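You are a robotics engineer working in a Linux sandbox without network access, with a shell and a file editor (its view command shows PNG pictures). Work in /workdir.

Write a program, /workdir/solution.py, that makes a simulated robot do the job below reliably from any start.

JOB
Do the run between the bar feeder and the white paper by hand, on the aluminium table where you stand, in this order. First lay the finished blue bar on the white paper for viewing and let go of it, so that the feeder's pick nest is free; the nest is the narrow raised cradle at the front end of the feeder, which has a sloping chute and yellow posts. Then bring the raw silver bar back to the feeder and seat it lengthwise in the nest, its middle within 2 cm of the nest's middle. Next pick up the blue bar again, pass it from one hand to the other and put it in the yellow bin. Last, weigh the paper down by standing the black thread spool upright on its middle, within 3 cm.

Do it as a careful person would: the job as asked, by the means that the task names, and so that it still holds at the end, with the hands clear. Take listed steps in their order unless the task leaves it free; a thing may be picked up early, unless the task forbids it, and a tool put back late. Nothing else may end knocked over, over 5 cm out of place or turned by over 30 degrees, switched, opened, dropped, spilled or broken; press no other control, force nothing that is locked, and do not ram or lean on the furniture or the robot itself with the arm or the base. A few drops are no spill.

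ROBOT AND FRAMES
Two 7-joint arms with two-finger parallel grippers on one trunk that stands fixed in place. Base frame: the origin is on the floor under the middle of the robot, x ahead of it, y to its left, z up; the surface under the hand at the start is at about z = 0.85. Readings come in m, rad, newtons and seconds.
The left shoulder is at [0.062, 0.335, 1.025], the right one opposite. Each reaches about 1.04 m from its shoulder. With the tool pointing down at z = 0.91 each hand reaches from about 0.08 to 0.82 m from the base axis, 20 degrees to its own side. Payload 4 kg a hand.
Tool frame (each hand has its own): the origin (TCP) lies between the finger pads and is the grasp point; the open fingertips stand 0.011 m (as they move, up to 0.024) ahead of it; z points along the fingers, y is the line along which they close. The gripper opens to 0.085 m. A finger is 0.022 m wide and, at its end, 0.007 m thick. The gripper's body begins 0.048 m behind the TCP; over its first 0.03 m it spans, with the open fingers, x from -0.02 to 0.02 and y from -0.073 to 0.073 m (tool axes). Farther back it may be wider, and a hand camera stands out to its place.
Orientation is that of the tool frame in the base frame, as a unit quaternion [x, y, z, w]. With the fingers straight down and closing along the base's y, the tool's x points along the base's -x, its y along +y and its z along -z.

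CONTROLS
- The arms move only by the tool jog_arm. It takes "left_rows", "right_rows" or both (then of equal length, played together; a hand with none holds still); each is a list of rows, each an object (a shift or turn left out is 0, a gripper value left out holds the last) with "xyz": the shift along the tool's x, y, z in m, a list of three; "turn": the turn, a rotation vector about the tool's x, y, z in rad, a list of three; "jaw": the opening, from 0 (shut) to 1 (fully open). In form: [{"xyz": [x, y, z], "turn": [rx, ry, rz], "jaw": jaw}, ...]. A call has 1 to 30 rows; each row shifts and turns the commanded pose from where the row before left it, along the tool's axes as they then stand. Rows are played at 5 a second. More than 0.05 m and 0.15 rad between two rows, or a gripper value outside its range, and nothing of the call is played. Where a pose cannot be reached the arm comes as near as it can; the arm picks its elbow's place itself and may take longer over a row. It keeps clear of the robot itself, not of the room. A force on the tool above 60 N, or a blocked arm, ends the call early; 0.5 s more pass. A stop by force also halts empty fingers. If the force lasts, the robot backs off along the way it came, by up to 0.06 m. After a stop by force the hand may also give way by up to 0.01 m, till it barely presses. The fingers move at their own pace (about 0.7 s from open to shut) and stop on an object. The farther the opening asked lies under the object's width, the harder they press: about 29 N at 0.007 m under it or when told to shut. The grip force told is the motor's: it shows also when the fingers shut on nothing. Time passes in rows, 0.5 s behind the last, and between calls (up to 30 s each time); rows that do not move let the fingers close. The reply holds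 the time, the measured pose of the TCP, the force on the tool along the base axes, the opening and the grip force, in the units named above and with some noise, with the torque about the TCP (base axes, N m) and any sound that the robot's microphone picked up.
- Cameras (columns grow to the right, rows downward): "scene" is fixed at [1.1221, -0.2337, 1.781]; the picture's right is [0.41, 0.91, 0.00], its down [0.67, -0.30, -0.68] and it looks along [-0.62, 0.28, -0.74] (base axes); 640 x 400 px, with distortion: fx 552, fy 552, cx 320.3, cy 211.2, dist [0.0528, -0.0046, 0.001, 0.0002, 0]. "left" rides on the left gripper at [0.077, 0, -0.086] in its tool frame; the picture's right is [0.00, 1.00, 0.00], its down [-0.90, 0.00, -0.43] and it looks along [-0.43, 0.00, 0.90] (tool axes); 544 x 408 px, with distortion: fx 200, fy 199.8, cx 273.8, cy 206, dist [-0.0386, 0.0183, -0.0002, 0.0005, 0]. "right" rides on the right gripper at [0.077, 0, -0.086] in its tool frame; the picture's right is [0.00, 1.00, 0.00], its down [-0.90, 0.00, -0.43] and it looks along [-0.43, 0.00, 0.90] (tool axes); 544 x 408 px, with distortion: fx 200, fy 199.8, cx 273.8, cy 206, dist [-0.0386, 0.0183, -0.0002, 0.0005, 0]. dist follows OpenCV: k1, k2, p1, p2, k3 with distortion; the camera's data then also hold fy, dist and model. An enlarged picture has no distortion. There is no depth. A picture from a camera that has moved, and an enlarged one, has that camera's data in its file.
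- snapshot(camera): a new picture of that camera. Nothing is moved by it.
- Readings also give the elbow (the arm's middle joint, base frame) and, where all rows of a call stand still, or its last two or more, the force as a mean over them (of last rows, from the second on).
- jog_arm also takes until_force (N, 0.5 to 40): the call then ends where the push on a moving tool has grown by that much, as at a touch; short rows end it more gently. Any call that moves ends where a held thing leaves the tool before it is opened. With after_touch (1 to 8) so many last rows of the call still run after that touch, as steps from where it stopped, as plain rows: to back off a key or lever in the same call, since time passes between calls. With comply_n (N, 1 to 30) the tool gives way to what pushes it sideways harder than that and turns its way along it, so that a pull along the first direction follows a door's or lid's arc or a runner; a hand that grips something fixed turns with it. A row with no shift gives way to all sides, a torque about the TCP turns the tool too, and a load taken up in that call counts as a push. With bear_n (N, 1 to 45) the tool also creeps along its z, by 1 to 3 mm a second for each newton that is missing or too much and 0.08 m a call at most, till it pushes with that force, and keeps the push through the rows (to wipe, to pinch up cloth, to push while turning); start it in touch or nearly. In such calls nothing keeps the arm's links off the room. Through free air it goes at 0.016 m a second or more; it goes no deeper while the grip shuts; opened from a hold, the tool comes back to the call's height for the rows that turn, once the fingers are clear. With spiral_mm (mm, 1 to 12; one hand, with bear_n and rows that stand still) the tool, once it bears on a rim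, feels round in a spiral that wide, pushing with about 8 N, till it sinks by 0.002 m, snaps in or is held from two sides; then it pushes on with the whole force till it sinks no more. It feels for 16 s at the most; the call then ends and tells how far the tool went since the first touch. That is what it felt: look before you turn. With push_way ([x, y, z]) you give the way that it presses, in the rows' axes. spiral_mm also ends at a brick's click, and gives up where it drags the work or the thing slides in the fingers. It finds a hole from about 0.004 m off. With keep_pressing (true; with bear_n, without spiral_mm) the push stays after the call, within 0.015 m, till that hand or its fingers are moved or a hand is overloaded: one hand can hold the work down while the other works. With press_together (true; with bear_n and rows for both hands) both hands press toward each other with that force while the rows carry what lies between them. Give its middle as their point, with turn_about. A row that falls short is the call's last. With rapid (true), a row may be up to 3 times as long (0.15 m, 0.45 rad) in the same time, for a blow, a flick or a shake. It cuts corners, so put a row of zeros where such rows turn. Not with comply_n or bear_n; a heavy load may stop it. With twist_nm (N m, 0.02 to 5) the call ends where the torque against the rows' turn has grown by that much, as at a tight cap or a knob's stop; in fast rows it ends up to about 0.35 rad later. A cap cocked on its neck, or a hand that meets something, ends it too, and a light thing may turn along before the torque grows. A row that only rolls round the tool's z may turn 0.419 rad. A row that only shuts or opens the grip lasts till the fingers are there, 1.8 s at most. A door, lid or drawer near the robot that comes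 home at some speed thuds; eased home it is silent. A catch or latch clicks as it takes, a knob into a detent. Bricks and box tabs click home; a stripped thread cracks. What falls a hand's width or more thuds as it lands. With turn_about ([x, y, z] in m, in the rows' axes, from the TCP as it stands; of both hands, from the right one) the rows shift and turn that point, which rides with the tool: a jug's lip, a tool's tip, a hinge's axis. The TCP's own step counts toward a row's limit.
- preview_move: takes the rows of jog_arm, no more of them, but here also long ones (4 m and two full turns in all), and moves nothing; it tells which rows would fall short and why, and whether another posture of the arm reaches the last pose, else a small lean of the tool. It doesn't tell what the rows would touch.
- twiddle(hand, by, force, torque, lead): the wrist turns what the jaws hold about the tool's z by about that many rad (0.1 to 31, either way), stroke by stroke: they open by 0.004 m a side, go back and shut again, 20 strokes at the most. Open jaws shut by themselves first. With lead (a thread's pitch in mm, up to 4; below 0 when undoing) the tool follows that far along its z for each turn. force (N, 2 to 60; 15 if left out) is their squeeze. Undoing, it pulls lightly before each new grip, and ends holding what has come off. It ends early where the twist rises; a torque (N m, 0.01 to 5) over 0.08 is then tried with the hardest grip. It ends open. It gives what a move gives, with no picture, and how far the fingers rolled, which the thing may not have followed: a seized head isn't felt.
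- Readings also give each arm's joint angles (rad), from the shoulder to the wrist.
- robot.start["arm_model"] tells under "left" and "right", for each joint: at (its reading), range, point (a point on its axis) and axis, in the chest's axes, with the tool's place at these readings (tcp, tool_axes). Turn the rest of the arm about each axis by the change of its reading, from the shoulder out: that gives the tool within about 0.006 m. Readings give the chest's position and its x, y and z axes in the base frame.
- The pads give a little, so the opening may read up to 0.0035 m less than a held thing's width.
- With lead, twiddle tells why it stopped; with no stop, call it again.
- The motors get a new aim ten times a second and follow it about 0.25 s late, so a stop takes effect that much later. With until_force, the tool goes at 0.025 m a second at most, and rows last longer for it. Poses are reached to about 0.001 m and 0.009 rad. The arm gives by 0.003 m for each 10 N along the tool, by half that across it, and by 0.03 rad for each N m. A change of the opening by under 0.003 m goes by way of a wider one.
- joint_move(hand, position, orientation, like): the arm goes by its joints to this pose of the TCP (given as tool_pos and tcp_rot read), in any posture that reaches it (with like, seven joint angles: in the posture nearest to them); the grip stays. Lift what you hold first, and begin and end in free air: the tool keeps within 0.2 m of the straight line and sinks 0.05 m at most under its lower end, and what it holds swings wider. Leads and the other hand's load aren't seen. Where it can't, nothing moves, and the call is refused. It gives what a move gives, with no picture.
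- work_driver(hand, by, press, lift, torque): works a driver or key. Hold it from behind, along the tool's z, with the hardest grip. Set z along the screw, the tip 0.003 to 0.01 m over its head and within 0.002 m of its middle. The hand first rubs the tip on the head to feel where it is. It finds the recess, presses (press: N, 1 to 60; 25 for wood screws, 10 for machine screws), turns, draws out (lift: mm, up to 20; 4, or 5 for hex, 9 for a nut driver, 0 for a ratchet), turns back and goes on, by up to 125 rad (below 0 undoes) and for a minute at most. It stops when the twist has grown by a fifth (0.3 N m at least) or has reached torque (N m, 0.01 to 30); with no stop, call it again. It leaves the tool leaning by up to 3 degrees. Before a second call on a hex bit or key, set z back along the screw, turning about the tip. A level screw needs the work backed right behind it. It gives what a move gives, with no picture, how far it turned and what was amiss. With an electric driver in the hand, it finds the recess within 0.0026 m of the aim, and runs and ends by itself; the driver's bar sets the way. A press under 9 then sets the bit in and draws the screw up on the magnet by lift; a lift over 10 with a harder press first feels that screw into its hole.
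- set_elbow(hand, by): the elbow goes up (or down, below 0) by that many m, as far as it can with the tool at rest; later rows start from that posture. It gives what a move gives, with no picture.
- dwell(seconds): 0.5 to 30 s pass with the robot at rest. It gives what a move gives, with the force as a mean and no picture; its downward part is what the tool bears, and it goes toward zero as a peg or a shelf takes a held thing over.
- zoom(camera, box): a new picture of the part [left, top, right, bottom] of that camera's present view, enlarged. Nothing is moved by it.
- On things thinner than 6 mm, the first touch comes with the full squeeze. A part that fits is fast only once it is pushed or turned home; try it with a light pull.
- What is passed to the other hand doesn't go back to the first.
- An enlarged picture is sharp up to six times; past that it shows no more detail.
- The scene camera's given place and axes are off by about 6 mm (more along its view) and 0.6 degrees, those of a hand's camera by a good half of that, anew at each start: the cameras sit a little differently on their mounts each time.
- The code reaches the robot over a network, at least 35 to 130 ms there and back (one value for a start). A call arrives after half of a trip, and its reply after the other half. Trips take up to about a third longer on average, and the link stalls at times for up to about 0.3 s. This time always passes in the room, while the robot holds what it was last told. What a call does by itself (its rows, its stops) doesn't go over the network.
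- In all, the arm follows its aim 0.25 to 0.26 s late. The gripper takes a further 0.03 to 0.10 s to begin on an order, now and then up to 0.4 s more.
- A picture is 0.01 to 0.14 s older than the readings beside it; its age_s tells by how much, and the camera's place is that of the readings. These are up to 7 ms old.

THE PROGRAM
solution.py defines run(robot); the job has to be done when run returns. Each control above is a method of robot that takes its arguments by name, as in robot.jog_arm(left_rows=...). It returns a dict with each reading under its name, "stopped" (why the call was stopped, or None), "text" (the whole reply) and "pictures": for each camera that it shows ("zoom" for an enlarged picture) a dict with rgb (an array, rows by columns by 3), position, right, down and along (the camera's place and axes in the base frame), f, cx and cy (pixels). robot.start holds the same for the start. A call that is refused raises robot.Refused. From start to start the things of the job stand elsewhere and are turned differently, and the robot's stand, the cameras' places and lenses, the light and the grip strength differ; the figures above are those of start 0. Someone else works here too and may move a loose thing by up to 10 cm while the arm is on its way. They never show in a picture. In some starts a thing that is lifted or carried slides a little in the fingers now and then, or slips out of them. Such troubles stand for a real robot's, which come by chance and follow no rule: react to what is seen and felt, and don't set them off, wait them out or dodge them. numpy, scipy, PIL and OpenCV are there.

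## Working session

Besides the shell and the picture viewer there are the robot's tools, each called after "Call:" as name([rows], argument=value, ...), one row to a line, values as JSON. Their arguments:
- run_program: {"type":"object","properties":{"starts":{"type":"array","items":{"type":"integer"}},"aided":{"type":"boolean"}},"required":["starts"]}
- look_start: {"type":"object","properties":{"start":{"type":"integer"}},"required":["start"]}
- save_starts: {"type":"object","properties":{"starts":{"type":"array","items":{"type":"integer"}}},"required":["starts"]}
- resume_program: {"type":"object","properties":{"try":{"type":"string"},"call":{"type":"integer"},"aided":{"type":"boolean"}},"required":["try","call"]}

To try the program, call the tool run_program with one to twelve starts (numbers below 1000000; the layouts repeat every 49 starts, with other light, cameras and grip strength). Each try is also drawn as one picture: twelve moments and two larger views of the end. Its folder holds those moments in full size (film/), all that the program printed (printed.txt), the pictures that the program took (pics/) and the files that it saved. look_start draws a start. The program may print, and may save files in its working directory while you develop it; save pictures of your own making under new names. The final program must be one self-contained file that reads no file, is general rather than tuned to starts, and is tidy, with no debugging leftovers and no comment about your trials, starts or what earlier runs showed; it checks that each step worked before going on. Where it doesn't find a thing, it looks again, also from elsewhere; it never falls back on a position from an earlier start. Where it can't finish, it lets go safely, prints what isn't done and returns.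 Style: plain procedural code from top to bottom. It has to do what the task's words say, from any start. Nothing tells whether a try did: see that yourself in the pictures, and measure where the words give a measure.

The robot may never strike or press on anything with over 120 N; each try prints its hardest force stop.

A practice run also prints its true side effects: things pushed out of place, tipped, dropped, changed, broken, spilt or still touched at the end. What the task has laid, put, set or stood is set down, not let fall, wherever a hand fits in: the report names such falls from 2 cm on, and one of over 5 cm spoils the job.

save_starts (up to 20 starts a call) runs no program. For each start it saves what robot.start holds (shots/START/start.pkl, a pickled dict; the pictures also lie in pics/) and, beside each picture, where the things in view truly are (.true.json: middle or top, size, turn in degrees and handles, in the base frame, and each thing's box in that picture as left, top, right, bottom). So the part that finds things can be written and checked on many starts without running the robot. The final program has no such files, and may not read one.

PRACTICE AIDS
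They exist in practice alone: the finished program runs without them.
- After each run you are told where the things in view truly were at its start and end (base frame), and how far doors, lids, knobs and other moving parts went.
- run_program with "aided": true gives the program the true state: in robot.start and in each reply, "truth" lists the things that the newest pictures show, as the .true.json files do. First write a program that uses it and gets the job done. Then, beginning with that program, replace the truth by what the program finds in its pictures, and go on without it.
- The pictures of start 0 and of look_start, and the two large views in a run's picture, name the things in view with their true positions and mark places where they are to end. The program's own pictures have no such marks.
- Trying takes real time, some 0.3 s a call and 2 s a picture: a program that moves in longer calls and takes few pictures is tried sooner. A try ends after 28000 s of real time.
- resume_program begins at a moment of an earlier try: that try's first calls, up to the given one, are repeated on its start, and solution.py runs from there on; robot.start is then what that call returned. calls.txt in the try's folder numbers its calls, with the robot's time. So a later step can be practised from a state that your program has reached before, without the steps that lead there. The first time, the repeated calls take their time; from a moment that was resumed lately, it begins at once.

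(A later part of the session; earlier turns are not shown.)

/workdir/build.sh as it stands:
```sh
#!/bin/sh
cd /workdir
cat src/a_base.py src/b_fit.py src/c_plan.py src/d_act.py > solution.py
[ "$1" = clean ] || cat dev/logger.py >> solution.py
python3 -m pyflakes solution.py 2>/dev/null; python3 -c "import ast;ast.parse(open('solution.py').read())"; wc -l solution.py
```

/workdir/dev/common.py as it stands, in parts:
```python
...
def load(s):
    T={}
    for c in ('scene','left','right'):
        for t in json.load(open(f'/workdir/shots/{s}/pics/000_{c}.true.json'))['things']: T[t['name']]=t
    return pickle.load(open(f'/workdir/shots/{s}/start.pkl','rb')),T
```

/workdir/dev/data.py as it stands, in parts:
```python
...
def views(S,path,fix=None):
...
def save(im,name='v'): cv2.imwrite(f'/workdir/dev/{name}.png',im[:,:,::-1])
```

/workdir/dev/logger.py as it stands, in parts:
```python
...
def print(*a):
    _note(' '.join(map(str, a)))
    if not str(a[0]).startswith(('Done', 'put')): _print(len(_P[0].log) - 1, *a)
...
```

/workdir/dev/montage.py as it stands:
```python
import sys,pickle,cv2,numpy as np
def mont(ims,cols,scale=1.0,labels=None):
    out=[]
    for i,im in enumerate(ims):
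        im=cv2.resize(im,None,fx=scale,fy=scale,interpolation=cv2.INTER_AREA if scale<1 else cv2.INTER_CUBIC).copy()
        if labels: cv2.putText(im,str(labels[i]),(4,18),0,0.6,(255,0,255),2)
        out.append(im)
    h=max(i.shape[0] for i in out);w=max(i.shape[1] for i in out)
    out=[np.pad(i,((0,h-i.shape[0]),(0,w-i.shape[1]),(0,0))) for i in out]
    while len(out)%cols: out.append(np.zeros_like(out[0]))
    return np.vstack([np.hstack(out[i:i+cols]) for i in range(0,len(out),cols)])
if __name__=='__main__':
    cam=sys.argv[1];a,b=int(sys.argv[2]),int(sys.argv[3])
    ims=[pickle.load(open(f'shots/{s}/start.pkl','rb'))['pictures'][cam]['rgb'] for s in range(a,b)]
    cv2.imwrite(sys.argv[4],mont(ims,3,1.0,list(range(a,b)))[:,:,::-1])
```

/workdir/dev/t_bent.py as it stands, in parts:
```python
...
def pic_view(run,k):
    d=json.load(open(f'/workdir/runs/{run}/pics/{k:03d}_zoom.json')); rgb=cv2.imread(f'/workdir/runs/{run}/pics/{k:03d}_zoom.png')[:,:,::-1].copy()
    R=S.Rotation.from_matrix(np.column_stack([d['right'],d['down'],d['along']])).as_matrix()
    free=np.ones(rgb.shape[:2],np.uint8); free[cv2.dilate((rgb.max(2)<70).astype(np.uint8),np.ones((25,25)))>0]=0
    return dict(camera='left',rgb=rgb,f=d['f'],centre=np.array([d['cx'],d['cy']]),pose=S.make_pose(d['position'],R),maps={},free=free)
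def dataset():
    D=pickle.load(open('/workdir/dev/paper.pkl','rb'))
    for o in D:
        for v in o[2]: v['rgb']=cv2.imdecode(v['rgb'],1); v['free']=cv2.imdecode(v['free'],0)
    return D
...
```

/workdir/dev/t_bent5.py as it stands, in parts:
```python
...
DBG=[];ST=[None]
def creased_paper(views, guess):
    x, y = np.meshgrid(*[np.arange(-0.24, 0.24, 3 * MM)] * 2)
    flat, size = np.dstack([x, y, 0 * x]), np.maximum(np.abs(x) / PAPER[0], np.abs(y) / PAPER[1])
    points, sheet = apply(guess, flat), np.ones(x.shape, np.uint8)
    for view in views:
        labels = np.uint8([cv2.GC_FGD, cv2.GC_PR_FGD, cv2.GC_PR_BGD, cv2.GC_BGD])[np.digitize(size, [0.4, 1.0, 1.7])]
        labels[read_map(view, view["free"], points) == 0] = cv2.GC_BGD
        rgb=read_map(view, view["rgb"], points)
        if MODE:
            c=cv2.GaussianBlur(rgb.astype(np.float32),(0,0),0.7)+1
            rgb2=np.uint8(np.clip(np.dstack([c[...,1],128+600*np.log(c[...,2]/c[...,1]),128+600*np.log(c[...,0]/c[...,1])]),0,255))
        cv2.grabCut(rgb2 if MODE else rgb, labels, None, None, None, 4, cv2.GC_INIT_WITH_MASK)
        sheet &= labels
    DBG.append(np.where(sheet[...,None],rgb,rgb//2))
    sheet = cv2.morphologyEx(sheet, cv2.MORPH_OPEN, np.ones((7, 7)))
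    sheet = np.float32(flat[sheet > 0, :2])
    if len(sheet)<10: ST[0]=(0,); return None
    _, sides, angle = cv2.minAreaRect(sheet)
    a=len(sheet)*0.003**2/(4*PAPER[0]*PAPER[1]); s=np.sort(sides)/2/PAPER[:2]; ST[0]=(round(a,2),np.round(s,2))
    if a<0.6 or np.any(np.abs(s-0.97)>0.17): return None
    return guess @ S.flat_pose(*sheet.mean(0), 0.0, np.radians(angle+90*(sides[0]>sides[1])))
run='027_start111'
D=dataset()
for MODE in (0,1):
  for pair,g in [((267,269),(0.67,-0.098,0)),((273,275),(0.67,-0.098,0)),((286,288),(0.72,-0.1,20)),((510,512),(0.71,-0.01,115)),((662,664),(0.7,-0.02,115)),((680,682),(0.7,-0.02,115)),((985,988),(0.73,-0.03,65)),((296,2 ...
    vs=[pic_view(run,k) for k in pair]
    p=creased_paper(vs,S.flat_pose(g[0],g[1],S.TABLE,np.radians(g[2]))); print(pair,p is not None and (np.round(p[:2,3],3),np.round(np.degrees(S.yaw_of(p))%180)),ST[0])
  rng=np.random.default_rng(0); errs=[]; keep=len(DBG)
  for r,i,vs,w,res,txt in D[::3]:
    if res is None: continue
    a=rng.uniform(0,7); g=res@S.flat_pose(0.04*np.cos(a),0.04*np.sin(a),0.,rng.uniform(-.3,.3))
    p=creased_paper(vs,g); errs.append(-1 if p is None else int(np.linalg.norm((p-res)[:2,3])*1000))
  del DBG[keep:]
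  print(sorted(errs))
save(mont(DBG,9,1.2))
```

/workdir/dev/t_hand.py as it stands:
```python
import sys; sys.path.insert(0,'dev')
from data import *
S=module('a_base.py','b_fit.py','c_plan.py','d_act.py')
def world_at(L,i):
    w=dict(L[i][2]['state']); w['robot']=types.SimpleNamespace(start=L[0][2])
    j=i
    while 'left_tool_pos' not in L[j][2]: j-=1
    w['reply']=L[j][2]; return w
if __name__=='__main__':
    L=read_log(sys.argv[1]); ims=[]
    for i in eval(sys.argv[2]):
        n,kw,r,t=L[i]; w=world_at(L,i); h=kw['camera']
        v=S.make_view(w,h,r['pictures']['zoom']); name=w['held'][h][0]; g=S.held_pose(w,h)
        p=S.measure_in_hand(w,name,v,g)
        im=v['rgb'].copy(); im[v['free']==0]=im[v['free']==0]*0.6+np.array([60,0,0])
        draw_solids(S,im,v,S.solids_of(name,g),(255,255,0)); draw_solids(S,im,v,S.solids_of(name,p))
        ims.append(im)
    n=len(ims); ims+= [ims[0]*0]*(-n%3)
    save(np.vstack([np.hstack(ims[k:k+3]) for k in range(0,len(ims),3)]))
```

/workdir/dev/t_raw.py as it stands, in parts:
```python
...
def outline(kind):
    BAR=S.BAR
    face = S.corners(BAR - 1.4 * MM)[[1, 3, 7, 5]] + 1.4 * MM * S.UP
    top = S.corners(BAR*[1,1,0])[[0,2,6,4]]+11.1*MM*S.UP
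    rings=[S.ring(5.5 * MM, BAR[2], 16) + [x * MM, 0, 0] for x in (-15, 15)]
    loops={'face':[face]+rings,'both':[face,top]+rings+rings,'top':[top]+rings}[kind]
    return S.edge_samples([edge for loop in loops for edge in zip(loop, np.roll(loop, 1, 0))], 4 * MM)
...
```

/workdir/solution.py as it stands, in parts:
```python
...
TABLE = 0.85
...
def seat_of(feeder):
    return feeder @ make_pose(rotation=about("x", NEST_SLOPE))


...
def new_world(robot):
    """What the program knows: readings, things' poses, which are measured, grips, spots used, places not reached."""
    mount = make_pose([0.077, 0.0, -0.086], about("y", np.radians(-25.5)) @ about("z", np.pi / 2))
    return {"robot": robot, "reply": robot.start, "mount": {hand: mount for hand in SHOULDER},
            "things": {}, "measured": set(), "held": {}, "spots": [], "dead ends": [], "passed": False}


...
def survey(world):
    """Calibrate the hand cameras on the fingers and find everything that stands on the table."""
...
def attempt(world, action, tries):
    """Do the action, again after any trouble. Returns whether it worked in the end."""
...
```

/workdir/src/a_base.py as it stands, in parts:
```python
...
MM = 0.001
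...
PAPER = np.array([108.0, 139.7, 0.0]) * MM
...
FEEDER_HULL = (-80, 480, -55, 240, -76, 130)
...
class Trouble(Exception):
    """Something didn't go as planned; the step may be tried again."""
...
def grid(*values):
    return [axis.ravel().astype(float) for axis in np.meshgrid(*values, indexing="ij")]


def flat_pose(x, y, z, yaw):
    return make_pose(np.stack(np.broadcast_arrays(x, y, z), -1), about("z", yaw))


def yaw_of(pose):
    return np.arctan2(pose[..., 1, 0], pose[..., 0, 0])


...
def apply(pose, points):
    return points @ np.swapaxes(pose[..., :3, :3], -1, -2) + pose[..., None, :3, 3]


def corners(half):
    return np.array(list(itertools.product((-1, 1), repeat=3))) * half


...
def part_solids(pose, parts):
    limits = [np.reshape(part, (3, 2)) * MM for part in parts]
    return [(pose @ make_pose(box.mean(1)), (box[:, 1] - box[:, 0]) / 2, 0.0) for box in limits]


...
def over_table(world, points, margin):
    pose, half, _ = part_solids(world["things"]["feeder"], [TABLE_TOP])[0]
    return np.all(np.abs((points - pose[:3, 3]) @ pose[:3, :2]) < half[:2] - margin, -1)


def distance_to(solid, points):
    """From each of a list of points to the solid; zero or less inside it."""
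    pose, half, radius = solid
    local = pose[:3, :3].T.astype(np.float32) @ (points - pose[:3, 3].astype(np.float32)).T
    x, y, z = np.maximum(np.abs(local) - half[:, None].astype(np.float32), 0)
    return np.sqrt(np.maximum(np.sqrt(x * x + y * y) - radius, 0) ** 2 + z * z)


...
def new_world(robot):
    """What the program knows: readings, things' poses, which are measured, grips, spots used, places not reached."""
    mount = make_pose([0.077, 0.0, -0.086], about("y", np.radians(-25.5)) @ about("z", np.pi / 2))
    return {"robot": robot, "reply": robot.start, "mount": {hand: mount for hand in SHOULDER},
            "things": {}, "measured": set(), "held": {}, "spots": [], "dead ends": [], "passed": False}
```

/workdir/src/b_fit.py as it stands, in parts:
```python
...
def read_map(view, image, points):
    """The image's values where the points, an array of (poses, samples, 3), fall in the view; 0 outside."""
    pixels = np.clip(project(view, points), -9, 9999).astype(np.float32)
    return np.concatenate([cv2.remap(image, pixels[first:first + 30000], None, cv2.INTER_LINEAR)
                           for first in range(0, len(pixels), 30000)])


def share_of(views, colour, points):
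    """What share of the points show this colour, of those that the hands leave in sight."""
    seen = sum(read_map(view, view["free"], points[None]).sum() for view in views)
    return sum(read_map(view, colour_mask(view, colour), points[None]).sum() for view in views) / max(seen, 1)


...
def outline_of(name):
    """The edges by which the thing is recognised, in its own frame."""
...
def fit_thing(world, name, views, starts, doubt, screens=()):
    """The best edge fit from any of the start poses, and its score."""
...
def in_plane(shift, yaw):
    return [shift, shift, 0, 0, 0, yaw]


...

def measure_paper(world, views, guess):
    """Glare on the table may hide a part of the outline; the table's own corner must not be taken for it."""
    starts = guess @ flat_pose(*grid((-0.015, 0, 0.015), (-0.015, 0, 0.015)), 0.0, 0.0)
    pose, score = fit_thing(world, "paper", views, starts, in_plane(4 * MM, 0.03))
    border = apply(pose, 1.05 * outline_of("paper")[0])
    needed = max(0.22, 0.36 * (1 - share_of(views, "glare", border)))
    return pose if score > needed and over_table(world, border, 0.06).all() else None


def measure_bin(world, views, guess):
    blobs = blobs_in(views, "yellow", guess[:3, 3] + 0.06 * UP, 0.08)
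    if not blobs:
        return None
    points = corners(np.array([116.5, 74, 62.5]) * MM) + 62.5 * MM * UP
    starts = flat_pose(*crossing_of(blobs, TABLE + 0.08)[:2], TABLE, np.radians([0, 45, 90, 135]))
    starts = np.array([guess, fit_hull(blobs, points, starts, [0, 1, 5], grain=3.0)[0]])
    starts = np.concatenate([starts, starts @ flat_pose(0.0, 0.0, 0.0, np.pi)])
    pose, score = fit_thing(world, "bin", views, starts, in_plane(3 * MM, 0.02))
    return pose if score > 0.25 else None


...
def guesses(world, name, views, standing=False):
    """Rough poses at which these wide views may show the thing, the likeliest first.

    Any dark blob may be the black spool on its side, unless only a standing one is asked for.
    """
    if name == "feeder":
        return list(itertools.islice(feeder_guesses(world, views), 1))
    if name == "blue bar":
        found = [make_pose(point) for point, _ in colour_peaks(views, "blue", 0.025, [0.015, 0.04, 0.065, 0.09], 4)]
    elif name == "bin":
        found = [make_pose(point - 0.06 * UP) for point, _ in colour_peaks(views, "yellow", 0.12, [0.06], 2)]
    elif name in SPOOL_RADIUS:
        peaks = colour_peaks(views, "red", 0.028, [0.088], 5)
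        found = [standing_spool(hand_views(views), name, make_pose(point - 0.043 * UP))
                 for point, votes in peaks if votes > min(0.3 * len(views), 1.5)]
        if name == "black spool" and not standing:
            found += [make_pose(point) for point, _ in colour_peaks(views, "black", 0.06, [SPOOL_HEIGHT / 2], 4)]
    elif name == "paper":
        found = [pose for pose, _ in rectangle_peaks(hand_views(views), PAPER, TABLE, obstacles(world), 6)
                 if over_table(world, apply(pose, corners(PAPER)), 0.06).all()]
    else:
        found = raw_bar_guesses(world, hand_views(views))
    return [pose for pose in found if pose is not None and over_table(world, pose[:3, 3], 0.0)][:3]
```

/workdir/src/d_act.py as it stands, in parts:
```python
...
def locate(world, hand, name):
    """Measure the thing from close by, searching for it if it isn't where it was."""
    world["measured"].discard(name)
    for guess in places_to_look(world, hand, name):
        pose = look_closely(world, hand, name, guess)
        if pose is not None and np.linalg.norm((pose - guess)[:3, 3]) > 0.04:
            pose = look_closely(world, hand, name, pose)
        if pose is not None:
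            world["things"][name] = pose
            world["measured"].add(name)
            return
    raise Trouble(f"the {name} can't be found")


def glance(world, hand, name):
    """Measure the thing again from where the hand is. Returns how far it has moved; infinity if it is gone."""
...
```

View /workdir/dev/v.png

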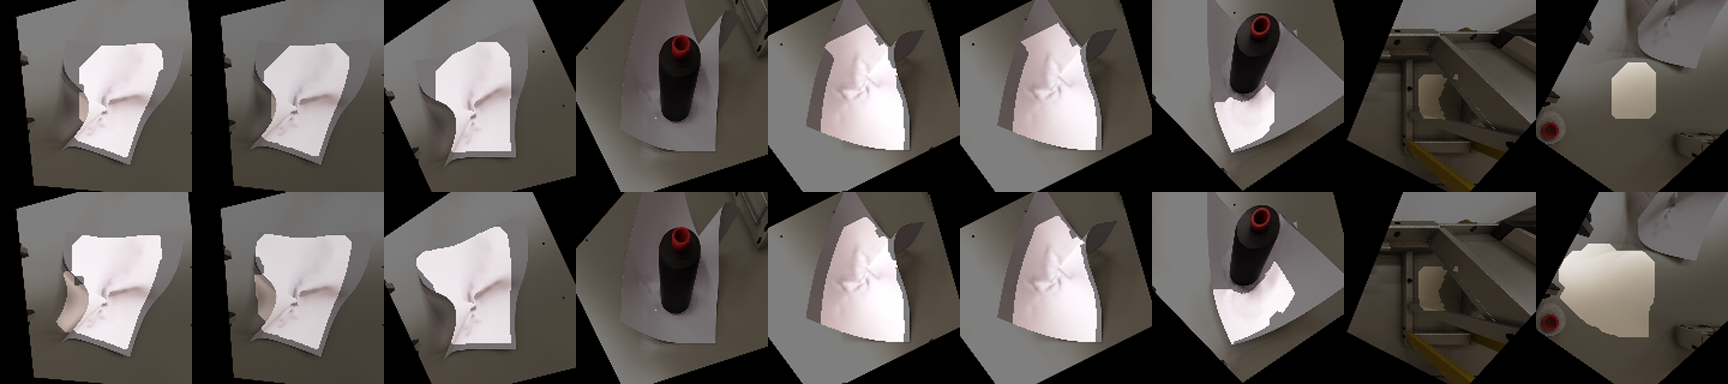

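```bash
cd /workdir && python3 - <<'E'
p='src/b_fit.py'; s=open(p).read()
old=s[s.index('def measure_paper('):s.index('def measure_bin(')]
new='''def creased_paper(views, guess):
    """A creased sheet has no straight outline; it is the patch that all views show in the colours of its middle."""
    x, y = np.meshgrid(*[np.arange(-0.24, 0.24, 3 * MM)] * 2)
    flat, size = np.dstack([x, y, 0 * x]), np.maximum(np.abs(x) / PAPER[0], np.abs(y) / PAPER[1])
    points, patch = apply(guess, flat), np.ones(x.shape, np.uint8)
    for view in views:
        labels = np.uint8([cv2.GC_FGD, cv2.GC_PR_FGD, cv2.GC_PR_BGD, cv2.GC_BGD])[np.digitize(size, [0.45, 1.0, 1.7])]
        labels[read_map(view, view["free"], points) == 0] = cv2.GC_BGD
        cv2.grabCut(read_map(view, view["rgb"], points), labels, None, None, None, 4, cv2.GC_INIT_WITH_MASK)
        patch &= labels
    sheet = np.float32(flat[cv2.morphologyEx(patch, cv2.MORPH_OPEN, np.ones((7, 7))) > 0, :2])
    if len(sheet) < 0.6 * np.sum(size < 1):
        return None
    _, sides, angle = cv2.minAreaRect(sheet)
    pose = guess @ flat_pose(*sheet.mean(0), 0.0, np.radians(angle + 90 * (sides[0] > sides[1])))
    return pose if np.allclose(np.sort(sides), 1.94 * PAPER[:2], rtol=0.18) else None


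def paper_fits(world, pose):
    """Neither the table's own corner nor the feeder's frame must be taken for the paper."""
    hull = part_solids(world["things"]["feeder"], [FEEDER_HULL])[0]
    return over_table(world, apply(pose, corners(PAPER)), 0.06).all() and distance_to(hull, pose[None, :3, 3])[0] > 0.03


def measure_paper(world, views, guess):
    """Glare on the table may hide a part of the outline. If a search for that has failed, colour has to do."""
    starts = guess @ flat_pose(*grid((-0.015, 0, 0.015), (-0.015, 0, 0.015)), 0.0, 0.0)
    pose, score = fit_thing(world, "paper", views, starts, in_plane(4 * MM, 0.03))
    glare = share_of(views, "glare", apply(pose, 1.05 * outline_of("paper")[0]))
    if score < max(0.22, 0.36 * (1 - glare)):
        pose = creased_paper(views, guess) if "paper" in world["missed"] else None
    return pose if pose is not None and paper_fits(world, pose) else None


'''
s=s.replace(old,new)
s=s.replace('''                 if over_table(world, apply(pose, corners(PAPER)), 0.06).all()]''','''                 if paper_fits(world, pose)]''')
open(p,'w').write(s)
p='src/a_base.py'; s=open(p).read()
s=s.replace('''    """What the program knows: readings, things' poses, which are measured, grips, spots used, places not reached."""''','''    """What is known: readings, things' poses, which were measured or missed, grips, spots used, places not reached."""''')
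s=s.replace('''"things": {}, "measured": set(), "held": {}, "spots": [], "dead ends": [], "passed": False}''','''"things": {}, "measured": set(), "missed": set(), "held": {}, "spots": [], "dead ends": [], "passed": False}''')
open(p,'w').write(s)
p='src/d_act.py'; s=open(p).read()
s=s.replace('''    raise Trouble(f"the {name} can't be found")


def glance''','''    world["missed"].add(name)
    raise Trouble(f"the {name} can't be found")


def glance''')
open(p,'w').write(s)
E
cat > dev/t_bent6.py <<'E'
import sys; sys.path.insert(0,'/workdir/dev')
from t_bent import *
run='027_start111'
for pair,g in [((267,269),(0.67,-0.098,0)),((273,275),(0.67,-0.098,0)),((286,288),(0.72,-0.1,20)),((510,512),(0.71,-0.01,115)),((506,508),(0.71,-0.01,115)),((662,664),(0.7,-0.02,115)),((680,682),(0.7,-0.02,115)),((985,988),(0.73,-0.03,65)),((296,294),(.9,.34,0)),((290,292),(.6,.124,0))]:
    vs=[pic_view(run,k) for k in pair]
    for v in vs: v['free'][:340]=1
    p=S.creased_paper(vs,S.flat_pose(g[0],g[1],S.TABLE,np.radians(g[2]))); print(pair,p is not None and (np.round(p[:2,3],3),np.round(np.degrees(S.yaw_of(p))%180)))
D=dataset(); g=[]
for r,i,vs,w,res,txt in D:
    if res is None: continue
    hull=S.part_solids(w['things']['feeder'],[S.FEEDER_HULL])[0]; g.append((round(float(S.distance_to(hull,res[None,:3,3])[0]),3),S.paper_fits(w,res)))
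print(sorted(g)[:8],all(b for a,b in g))
E
OMP_NUM_THREADS=1 python3 dev/t_bent6.py; awk 'length>120' src/*.py; grep -n . runs/027_start111/calls.txt | sed -n 205,232p
```

```text
(267, 269) False
(273, 275) (array([ 0.695, -0.101]), np.float64(0.0))
(286, 288) (array([ 0.706, -0.104]), np.float64(19.0))
(510, 512) (array([ 0.696, -0.013]), np.float64(115.0))
(506, 508) (array([ 0.691, -0.038]), np.float64(115.0))
(662, 664) (array([ 0.704, -0.016]), np.float64(126.0))
(680, 682) (array([ 0.705, -0.016]), np.float64(123.0))
(985, 988) (array([ 0.744, -0.046]), np.float64(42.0))
(296, 294) (array([0.915, 0.354]), np.float64(2.0))
(290, 292) (array([0.635, 0.119]), np.float64(92.0))
[(0.262, np.True_), (0.275, np.True_), (0.275, np.True_), (0.276, np.True_), (0.276, np.True_), (0.276, np.True_), (0.276, np.True_), (0.276, np.True_)] True
205:205 526.7 s jog_arm
206:206 528.7 s jog_arm
207:207 530.1 s jog_arm
208:208 534.5 s jog_arm
209:209 534.6 s zoom
210:210 541.6 s jog_arm
211:211 546.2 s jog_arm
212:212 547.6 s jog_arm
213:213 549.5 s jog_arm
214:214 553.4 s jog_arm
215:215 557.7 s jog_arm
216:216 566.8 s jog_arm
217:217 567.8 s jog_arm
218:218 568.0 s zoom
219:219 573.4 s snapshot
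220:220 575.7 s jog_arm
221:221 576.8 s jog_arm
222:222 577.9 s jog_arm
223:223 584.5 s jog_arm
224:224 588.6 s jog_arm
225:225 590.3 s jog_arm
226:226 591.5 s jog_arm
227:227 598.2 s jog_arm
228:228 598.3 s zoom
229:229 605.3 s jog_arm
230:230 611.6 s jog_arm
231:231 611.7 s zoom
232:232 615.0 s jog_arm
```

```bash
cd /workdir && cat > dev/t_bent7.py <<'E'
import sys; sys.path.insert(0,'/workdir/dev')
from t_bent import *
MM=S.MM;PAPER=S.PAPER;apply=S.apply;read_map=S.read_map
DBG=[];ST=[None]
def creased_paper(views, guess):
    x, y = np.meshgrid(*[np.arange(-0.25, 0.25, 2 * MM)] * 2)
    flat, size = np.dstack([x, y, 0 * x]), np.maximum(np.abs(x) / PAPER[0], np.abs(y) / PAPER[1])
    points, patches, sharp = apply(guess, flat), [], 0
    for view in views:
        rgb=read_map(view, cv2.GaussianBlur(view["rgb"],(0,0),1), points)
        labels = np.int32([1,0,2])[np.digitize(size, [0.45, 1.7])]
        labels[read_map(view, view["free"], points) == 0] = 2
        cv2.watershed(rgb,labels)
        patch=cv2.morphologyEx(np.uint8(labels==1), cv2.MORPH_OPEN, np.ones((7, 7)))
        patches.append(patch); DBG.append(np.where(patch[...,None],rgb,rgb//2))
    res=[]
    for patch in patches+[np.min(patches,0)]:
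        sheet = np.float32(flat[patch > 0, :2])
        if len(sheet)<10: res.append(None); continue
        _, sides, angle = cv2.minAreaRect(sheet)
        a=len(sheet)/np.sum(size<1); s=np.sort(sides)/2/PAPER[:2]
        p=guess @ S.flat_pose(*sheet.mean(0), 0.0, np.radians(angle+90*(sides[0]>sides[1])))
        res.append((p,a,s))
    return res
ok=lambda r: r is not None and r[1]>0.62 and np.all(np.abs(r[2]-1)<0.2)
run='027_start111'
for pair,g in [((267,269),(0.67,-0.098,0)),((273,275),(0.67,-0.098,0)),((286,288),(0.72,-0.1,20)),((510,512),(0.71,-0.01,115)),((506,508),(0.71,-0.01,115)),((662,664),(0.7,-0.02,115)),((680,682),(0.7,-0.02,115)),((985,988),(0.73,-0.03,65)),((296,294),(.9,.34,0)),((290,292),(.6,.124,0))]:
    vs=[pic_view(run,k) for k in pair]
    for v in vs: v['free'][:340]=1
    print(pair,[r and (np.round(r[0][:2,3],3).tolist(),round(float(r[1]),2),np.round(r[2],2).tolist(),bool(ok(r))) for r in creased_paper(vs,S.flat_pose(g[0],g[1],S.TABLE,np.radians(g[2])))])
save(mont(DBG,8,0.8))
D=dataset();rng=np.random.default_rng(0); errs=[]
for r,i,vs,w,res,txt in D[::3]:
    if res is None: continue
    a=rng.uniform(0,7); g=res@S.flat_pose(0.04*np.cos(a),0.04*np.sin(a),0.,rng.uniform(-.3,.3))
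    p=creased_paper(vs,g)[-1]; errs.append(-1 if not ok(p) else int(np.linalg.norm((p[0]-res)[:2,3])*1000))
print(sorted(errs))
E
OMP_NUM_THREADS=1 python3 dev/t_bent7.py
```

```text
(267, 269) [([0.694, -0.101], 0.96, [1.12, 1.09], True), ([0.687, -0.093], 0.82, [1.07, 1.05], True), ([0.684, -0.096], 0.78, [0.98, 1.04], True)]
(273, 275) [([0.693, -0.103], 0.94, [1.09, 1.09], True), ([0.687, -0.091], 0.82, [1.09, 1.05], True), ([0.682, -0.095], 0.77, [1.0, 1.03], True)]
(286, 288) [([0.697, -0.106], 0.91, [1.09, 1.1], True), ([0.725, -0.112], 0.99, [1.36, 1.1], False), ([0.707, -0.109], 0.81, [1.08, 1.1], True)]
(510, 512) [([0.703, -0.021], 0.93, [1.06, 1.08], True), ([0.708, 0.003], 0.93, [1.11, 1.13], True), ([0.702, -0.011], 0.81, [1.05, 1.02], True)]
(506, 508) [([0.694, -0.043], 0.87, [1.13, 0.92], True), ([0.734, -0.026], 1.3, [1.34, 1.17], False), ([0.696, -0.04], 0.84, [1.13, 0.91], True)]
(662, 664) [([0.709, -0.021], 0.82, [0.96, 1.1], True), ([0.708, -0.038], 0.82, [1.18, 0.92], True), ([0.697, -0.028], 0.65, [0.97, 0.89], True)]
(680, 682) [([0.71, -0.021], 0.82, [0.99, 1.11], True), ([0.712, -0.04], 0.8, [1.14, 0.91], True), ([0.698, -0.028], 0.65, [0.96, 0.89], True)]
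(985, 988) [([0.721, -0.06], 0.87, [1.18, 1.09], True), ([0.752, -0.029], 0.73, [0.9, 1.17], True), ([0.721, -0.025], 0.52, [0.89, 0.82], False)]
(296, 294) [([0.928, 0.392], 0.98, [1.05, 1.26], False), ([0.93, 0.386], 0.88, [1.13, 1.15], True), ([0.928, 0.391], 0.84, [1.06, 1.2], True)]
(290, 292) [([0.638, 0.09], 1.19, [1.19, 1.31], False), ([0.591, 0.157], 0.86, [1.19, 0.95], True), ([0.607, 0.139], 0.68, [1.0, 0.85], True)]
[-1, -1, -1, 0, 0, 0, 0, 0, 0, 0, 0, 0, 0, 0, 0, 0, 0, 0, 0, 0, 0, 0, 0, 0, 0, 0, 1, 1, 1, 2, 2, 3, 3, 3, 3, 4, 5, 5, 6, 6, 6, 7, 7, 8, 8, 9, 10, 10, 10, 10, 11, 11, 12, 12, 13, 14, 15, 15, 17, 18, 18, 19, 19, 19, 21, 21, 22, 23, 26, 26, 26, 27, 31, 34, 39]
```

View /workdir/dev/v.png

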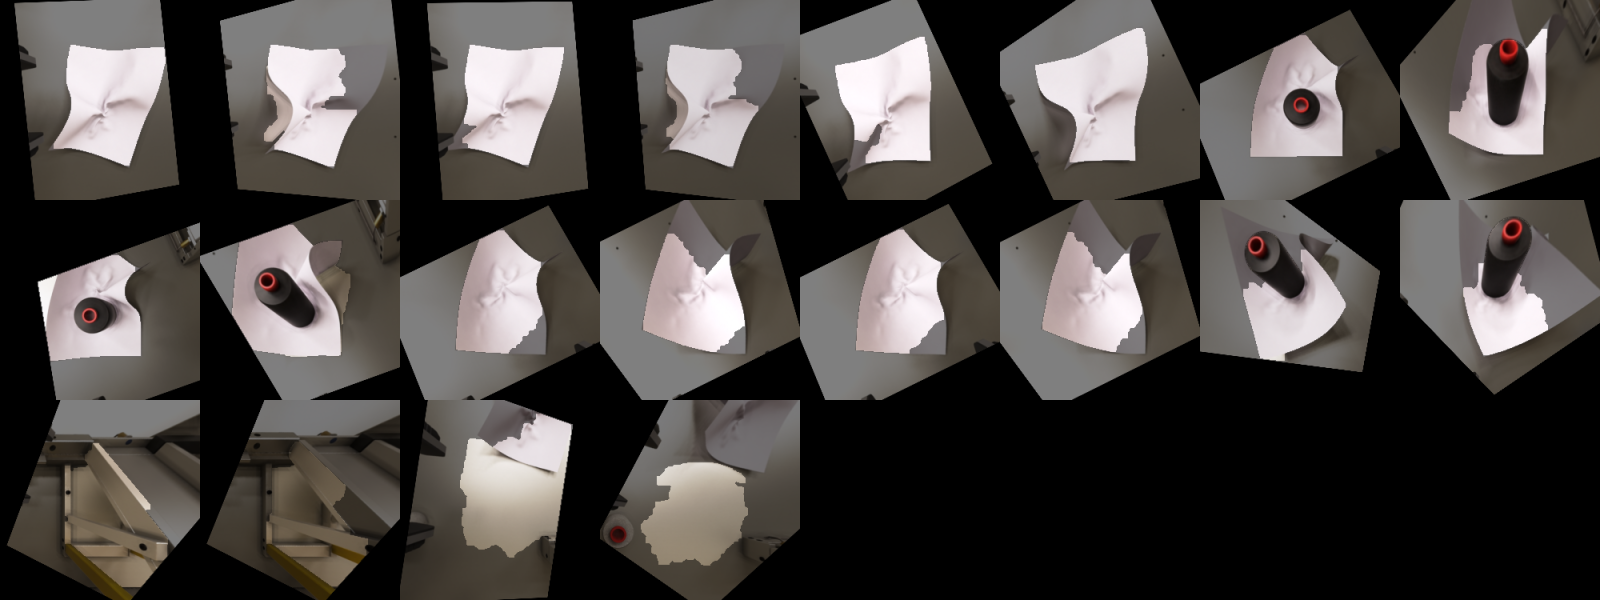

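```bash
cd /workdir && python3 - <<'E'
p='src/b_fit.py'; s=open(p).read()
old=s[s.index('def creased_paper('):s.index('def paper_fits(')]
new='''def creased_paper(view, guess):
    """A creased sheet has no straight sides; it is a patch of about its size with a clear edge most of the way round."""
    x, y = np.meshgrid(*[np.arange(-0.25, 0.25, 2 * MM)] * 2)
    flat, size = np.dstack([x, y, 0 * x]), np.maximum(np.abs(x) / PAPER[0], np.abs(y) / PAPER[1])
    rgb = read_map(view, cv2.GaussianBlur(view["rgb"], (0, 0), 1), apply(guess, flat))
    free = read_map(view, view["free"], apply(guess, flat)) > 0
    labels = cv2.watershed(rgb, np.int32((size < 0.45) & free) + 2 * np.int32((size > 1.7) | ~free))
    sheet, border = flat[labels == 1, :2], (labels < 0) & (size < 1.7)
    contrast = cv2.morphologyEx(rgb, cv2.MORPH_GRADIENT, np.ones((3, 3))).max(2)[border]
    if not 0.7 < len(sheet) / np.sum(size < 1) < 1.1 or np.median(contrast) < 12:
        return None
    _, sides, angle = cv2.minAreaRect(np.float32(sheet))
    return guess @ flat_pose(*sheet.mean(0), 0.0, np.radians(angle + 90 * (sides[0] > sides[1])))


'''
s=s.replace(old,new).replace("creased_paper(views, guess) if","creased_paper(views[0], guess) if").replace("If a search for that has failed, colour has to do.","Where a search for it has failed, it may be creased.")
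open(p,'w').write(s)
E
cat > dev/t_bent6.py <<'E'
import sys; sys.path.insert(0,'/workdir/dev')
from t_bent import *
run='027_start111'
_m=np.median; C=[0]
def med(a): C[0]=_m(a); return C[0]
np.median=med
for k,g in [(267,(0.67,-0.098,0)),(273,(0.67,-0.098,0)),(286,(0.72,-0.1,20)),(510,(0.71,-0.01,115)),(506,(0.71,-0.01,115)),(662,(0.7,-0.02,115)),(680,(0.7,-0.02,115)),(985,(0.73,-0.03,65)),(296,(.9,.34,0)),(290,(.6,.124,0)),(292,(.6,.124,0)),(277,(.64,.04,90)),(666,(.58,.2,0))]:
    v=pic_view(run,k); v['free'][:340]=1; C[0]=None
    p=S.creased_paper(v,S.flat_pose(g[0],g[1],S.TABLE,np.radians(g[2]))); print(k,p is not None and (np.round(p[:2,3],3),np.round(np.degrees(S.yaw_of(p))%180)),C[0])
D=dataset()
for d in (0.03,0.06,0.12):
  rng=np.random.default_rng(0); errs=[]
  for r,i,vs,w,res,txt in D[::3]:
    if res is None: continue
    a=rng.uniform(0,7); g=res@S.flat_pose(d*np.cos(a),d*np.sin(a),0.,rng.uniform(-.3,.3))
    p=S.creased_paper(vs[0],g); errs.append(-1 if p is None else int(np.linalg.norm((p-res)[:2,3])*1000))
  print(d,sorted(errs))
E
OMP_NUM_THREADS=1 python3 dev/t_bent6.py; awk 'length>120' src/*.py
```

```text
267 (array([ 0.694, -0.101]), np.float64(12.0)) 73.0
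273 (array([ 0.693, -0.103]), np.float64(11.0)) 23.0
286 (array([ 0.696, -0.106]), np.float64(10.0)) 28.0
510 (array([ 0.703, -0.021]), np.float64(115.0)) 70.0
506 (array([ 0.694, -0.043]), np.float64(111.0)) 158.0
662 (array([ 0.709, -0.021]), np.float64(120.0)) 78.0
680 (array([ 0.71 , -0.021]), np.float64(120.0)) 81.0
985 (array([ 0.721, -0.06 ]), np.float64(28.0)) 103.5
296 (array([0.928, 0.392]), np.float64(140.0)) 55.0
290 False None
292 False 5.0
277 False None
666 False None
0.03 [-1, -1, -1, -1, -1, -1, -1, -1, -1, -1, -1, 0, 0, 0, 0, 0, 0, 0, 0, 0, 0, 0, 0, 0, 0, 0, 0, 0, 0, 0, 0, 0, 0, 0, 0, 0, 0, 0, 0, 0, 0, 0, 0, 0, 1, 1, 2, 2, 2, 3, 4, 5, 6, 6, 6, 7, 7, 7, 7, 8, 9, 10, 10, 10, 10, 10, 11, 11, 12, 12, 14, 17, 17, 18, 21]
0.06 [-1, -1, -1, -1, -1, -1, -1, -1, -1, -1, -1, -1, -1, -1, -1, -1, -1, -1, -1, -1, -1, -1, -1, -1, -1, 0, 0, 0, 0, 0, 0, 0, 0, 0, 0, 0, 0, 0, 0, 0, 0, 1, 1, 2, 2, 3, 3, 3, 4, 5, 6, 7, 7, 8, 9, 10, 11, 11, 12, 14, 18, 18, 19, 19, 22, 22, 22, 23, 25, 25, 25, 25, 27, 42, 56]
0.12 [-1, -1, -1, -1, -1, -1, -1, -1, -1, -1, -1, -1, -1, -1, -1, -1, -1, -1, -1, -1, -1, -1, -1, -1, -1, -1, -1, -1, -1, -1, -1, -1, -1, -1, -1, -1, -1, -1, -1, -1, -1, -1, -1, -1, -1, -1, -1, -1, -1, -1, -1, -1, -1, -1, -1, -1, -1, -1, -1, -1, -1, -1, -1, -1, -1, -1, -1, -1, -1, -1, -1, 69, 83, 94, 97]
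    """A creased sheet has no straight sides; it is a patch of about its size with a clear edge most of the way round."""
```

```bash
cd /workdir && sed -i 's/it is a patch of about its size with a clear edge most of the way round\./it is a patch of about its size with a mostly clear edge./' src/b_fit.py && ls shots | tr '\n' ' '
```

```text
0 1 10 11 12 13 14 15 16 17 18 19 2 20 21 22 23 24 25 26 27 28 29 3 30 31 32 33 34 35 36 37 38 39 4 40 41 42 43 44 45 46 47 48 5 6 7 8 9 
```

Call:
save_starts(starts=[111])

```text
shots/111: start.pkl, pics/000_scene.true.json, pics/000_right.true.json, pics/000_left.true.json
```

```bash
cd /workdir && cp solution.py dev/solution_027.py && cat > dev/build_111.py <<'E'
import pickle,base64,subprocess,cv2
st=pickle.load(open('/workdir/shots/111/start.pkl','rb'))
st={k:v for k,v in st.items() if k not in ('scene','left','right','truth')}
st['pictures']={c:dict(p,rgb=cv2.imencode('.png',p['rgb'])[1]) for c,p in st['pictures'].items()}
subprocess.run(['/workdir/build.sh'])
open('/workdir/solution.py','a').write('''
import base64 as _b64
_START=_pickle.loads(_b64.b64decode(%r))
for _p in _START['pictures'].values(): _p['rgb']=cv2.imdecode(_p['rgb'],1)
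def _real_run(robot):
    now=robot.start; robot.start=_START
    world=new_world(robot); world['reply']=now
    real=globals()['locate']
    globals()['locate']=lambda w,h,n: None if n=='raw bar' else real(w,h,n)
    survey(world); globals()['locate']=real
    world['things']['raw bar']=seat_of(world['things']['feeder']); world['things'].pop('blue bar',None)
    world['things']['paper']=flat_pose(0.670,-0.098,TABLE,0.0); world["paper's place"]=world['things']['paper'][:3,3]
    print('result',attempt(world,stand_spool_on_paper,6))
    attempt(world, free_hands, 2); attempt(world, clear_hands, 3)
'''%base64.b64encode(pickle.dumps(st)).decode())
E
python3 dev/build_111.py; grep -i -A8 paper shots/111/pics/000_scene.true.json | head -30
```

```text
1810 solution.py
{"time_s": 0.0, "things": [{"name": "finished anodised bar", "centre": [0.765, 0.169, 0.884], "size": [0.025, 0.105, 0.025], "yaw": 0.0, "tilt": 25, "foot_top_z": [0.85, 0.917], "box": [456, 333, 515, 374]}, {"name": "sheet of paper", "centre": [0.668, -0.098, 0.85], "corners": [[0.775, -0.238, 0.85], [0.777, 0.041, 0.85], [0.561, 0.042, 0.85], [0.559, -0.237, 0.85]], "top_z": 0.85, "box": [258, 302, 421, 408]}, {"name": "raw aluminium bar", "centre": [0.393, 0.015, 0.862], "size": [0.025, 0.105, 0.025], "yaw": -90.0, "tilt": 0, "foot_top_z": [0.85, 0.875], "box": [342, 237, 364, 272]}, {"name": "bar feeder", "centre": [0.968, 0.332, 0.981], "size": [0.266, 0.545, 0.262], "yaw": -90.0, "tilt": 0, "foot_top_z": [0.85, 1.112], "box": [484, 249, 671, 429]}, {"name": "done bin", "top": [0.421, -0.529, 0.854], "size": [0.136, 0.221], "yaw": 110.0}, {"name": "thread spool", "centre": [0.487, 0.461, 0.895], "size": [0.071, 0.071, 0.09], "yaw": 27.0, "tilt": 0, "foot_top_z": [0.85, 0.94], "box": [524, 223, 563, 265]},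 {"name": "part-used thread spool", "centre": [0.391, 0.18, 0.895], "size": [0.057, 0.057, 0.09], "yaw": -90.0, "tilt": 0, "foot_top_z": [0.85, 0.94], "box": [405, 215, 430, 254]}]}
```

Call:
resume_program(try="027_start111", call=229)

```text
start 111: the program ran to its end; ended at 1399 s after 317 calls; force stops 2, the hardest at 61 N; side effects: paper was pushed out of place; picture: runs/029_start111/film.png
truly, at the start (base frame, m): finished anodised bar middle [0.765, 0.169, 0.884], turned 0.0 degrees; sheet of paper middle [0.668, -0.098, 0.85]; raw aluminium bar middle [0.393, 0.015, 0.862], turned -90.0 degrees; bar feeder middle [0.968, 0.332, 0.981], turned -90.0 degrees; done bin top [0.421, -0.529, 0.854], turned 110.0 degrees; thread spool middle [0.487, 0.461, 0.895], turned 27.0 degrees; part-used thread spool middle [0.391, 0.18, 0.895], turned -90.0 degrees
truly, at the end (base frame, m): finished anodised bar middle [0.527, 0.077, 0.862], turned 144.0 degrees; sheet of paper middle [0.646, -0.428, 0.876]; raw aluminium bar middle [0.393, 0.015, 0.862], turned -90.0 degrees; bar feeder middle [0.968, 0.332, 0.981], turned -90.0 degrees; done bin top [0.432, -0.539, 0.854], turned 113.0 degrees; thread spool middle [0.487, 0.461, 0.895], turned 27.0 degrees; yellow parts bin middle [0.432, -0.539, 0.912], turned 113.0 degrees; part-used thread spool middle [0.391, 0.18, 0.895], turned -90.0 degrees
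truly, parts that move: feeder ram slides from 0 (shut) to 124 (open) mm: 0 at the start, 0 to 0 on the way, 0 at the end; main switch turns from 0 (shut) to 90 (open) degrees: 90 at the start, 90 to 90 on the way, 90 at the end; escape key slides from 0 (shut) to 3 (open) mm: -0 at the start, -0 to -0 on the way, -0 at the end
72 Trouble: the paper can't be found.
120 Trouble: the paper can't be found.
172 Trouble: the paper can't be found.
220 Trouble: the paper can't be found.
272 Trouble: the paper can't be found.
316 Trouble: the paper can't be found.
316 result False
real 1195 s, calls 318, robot time 1398
```

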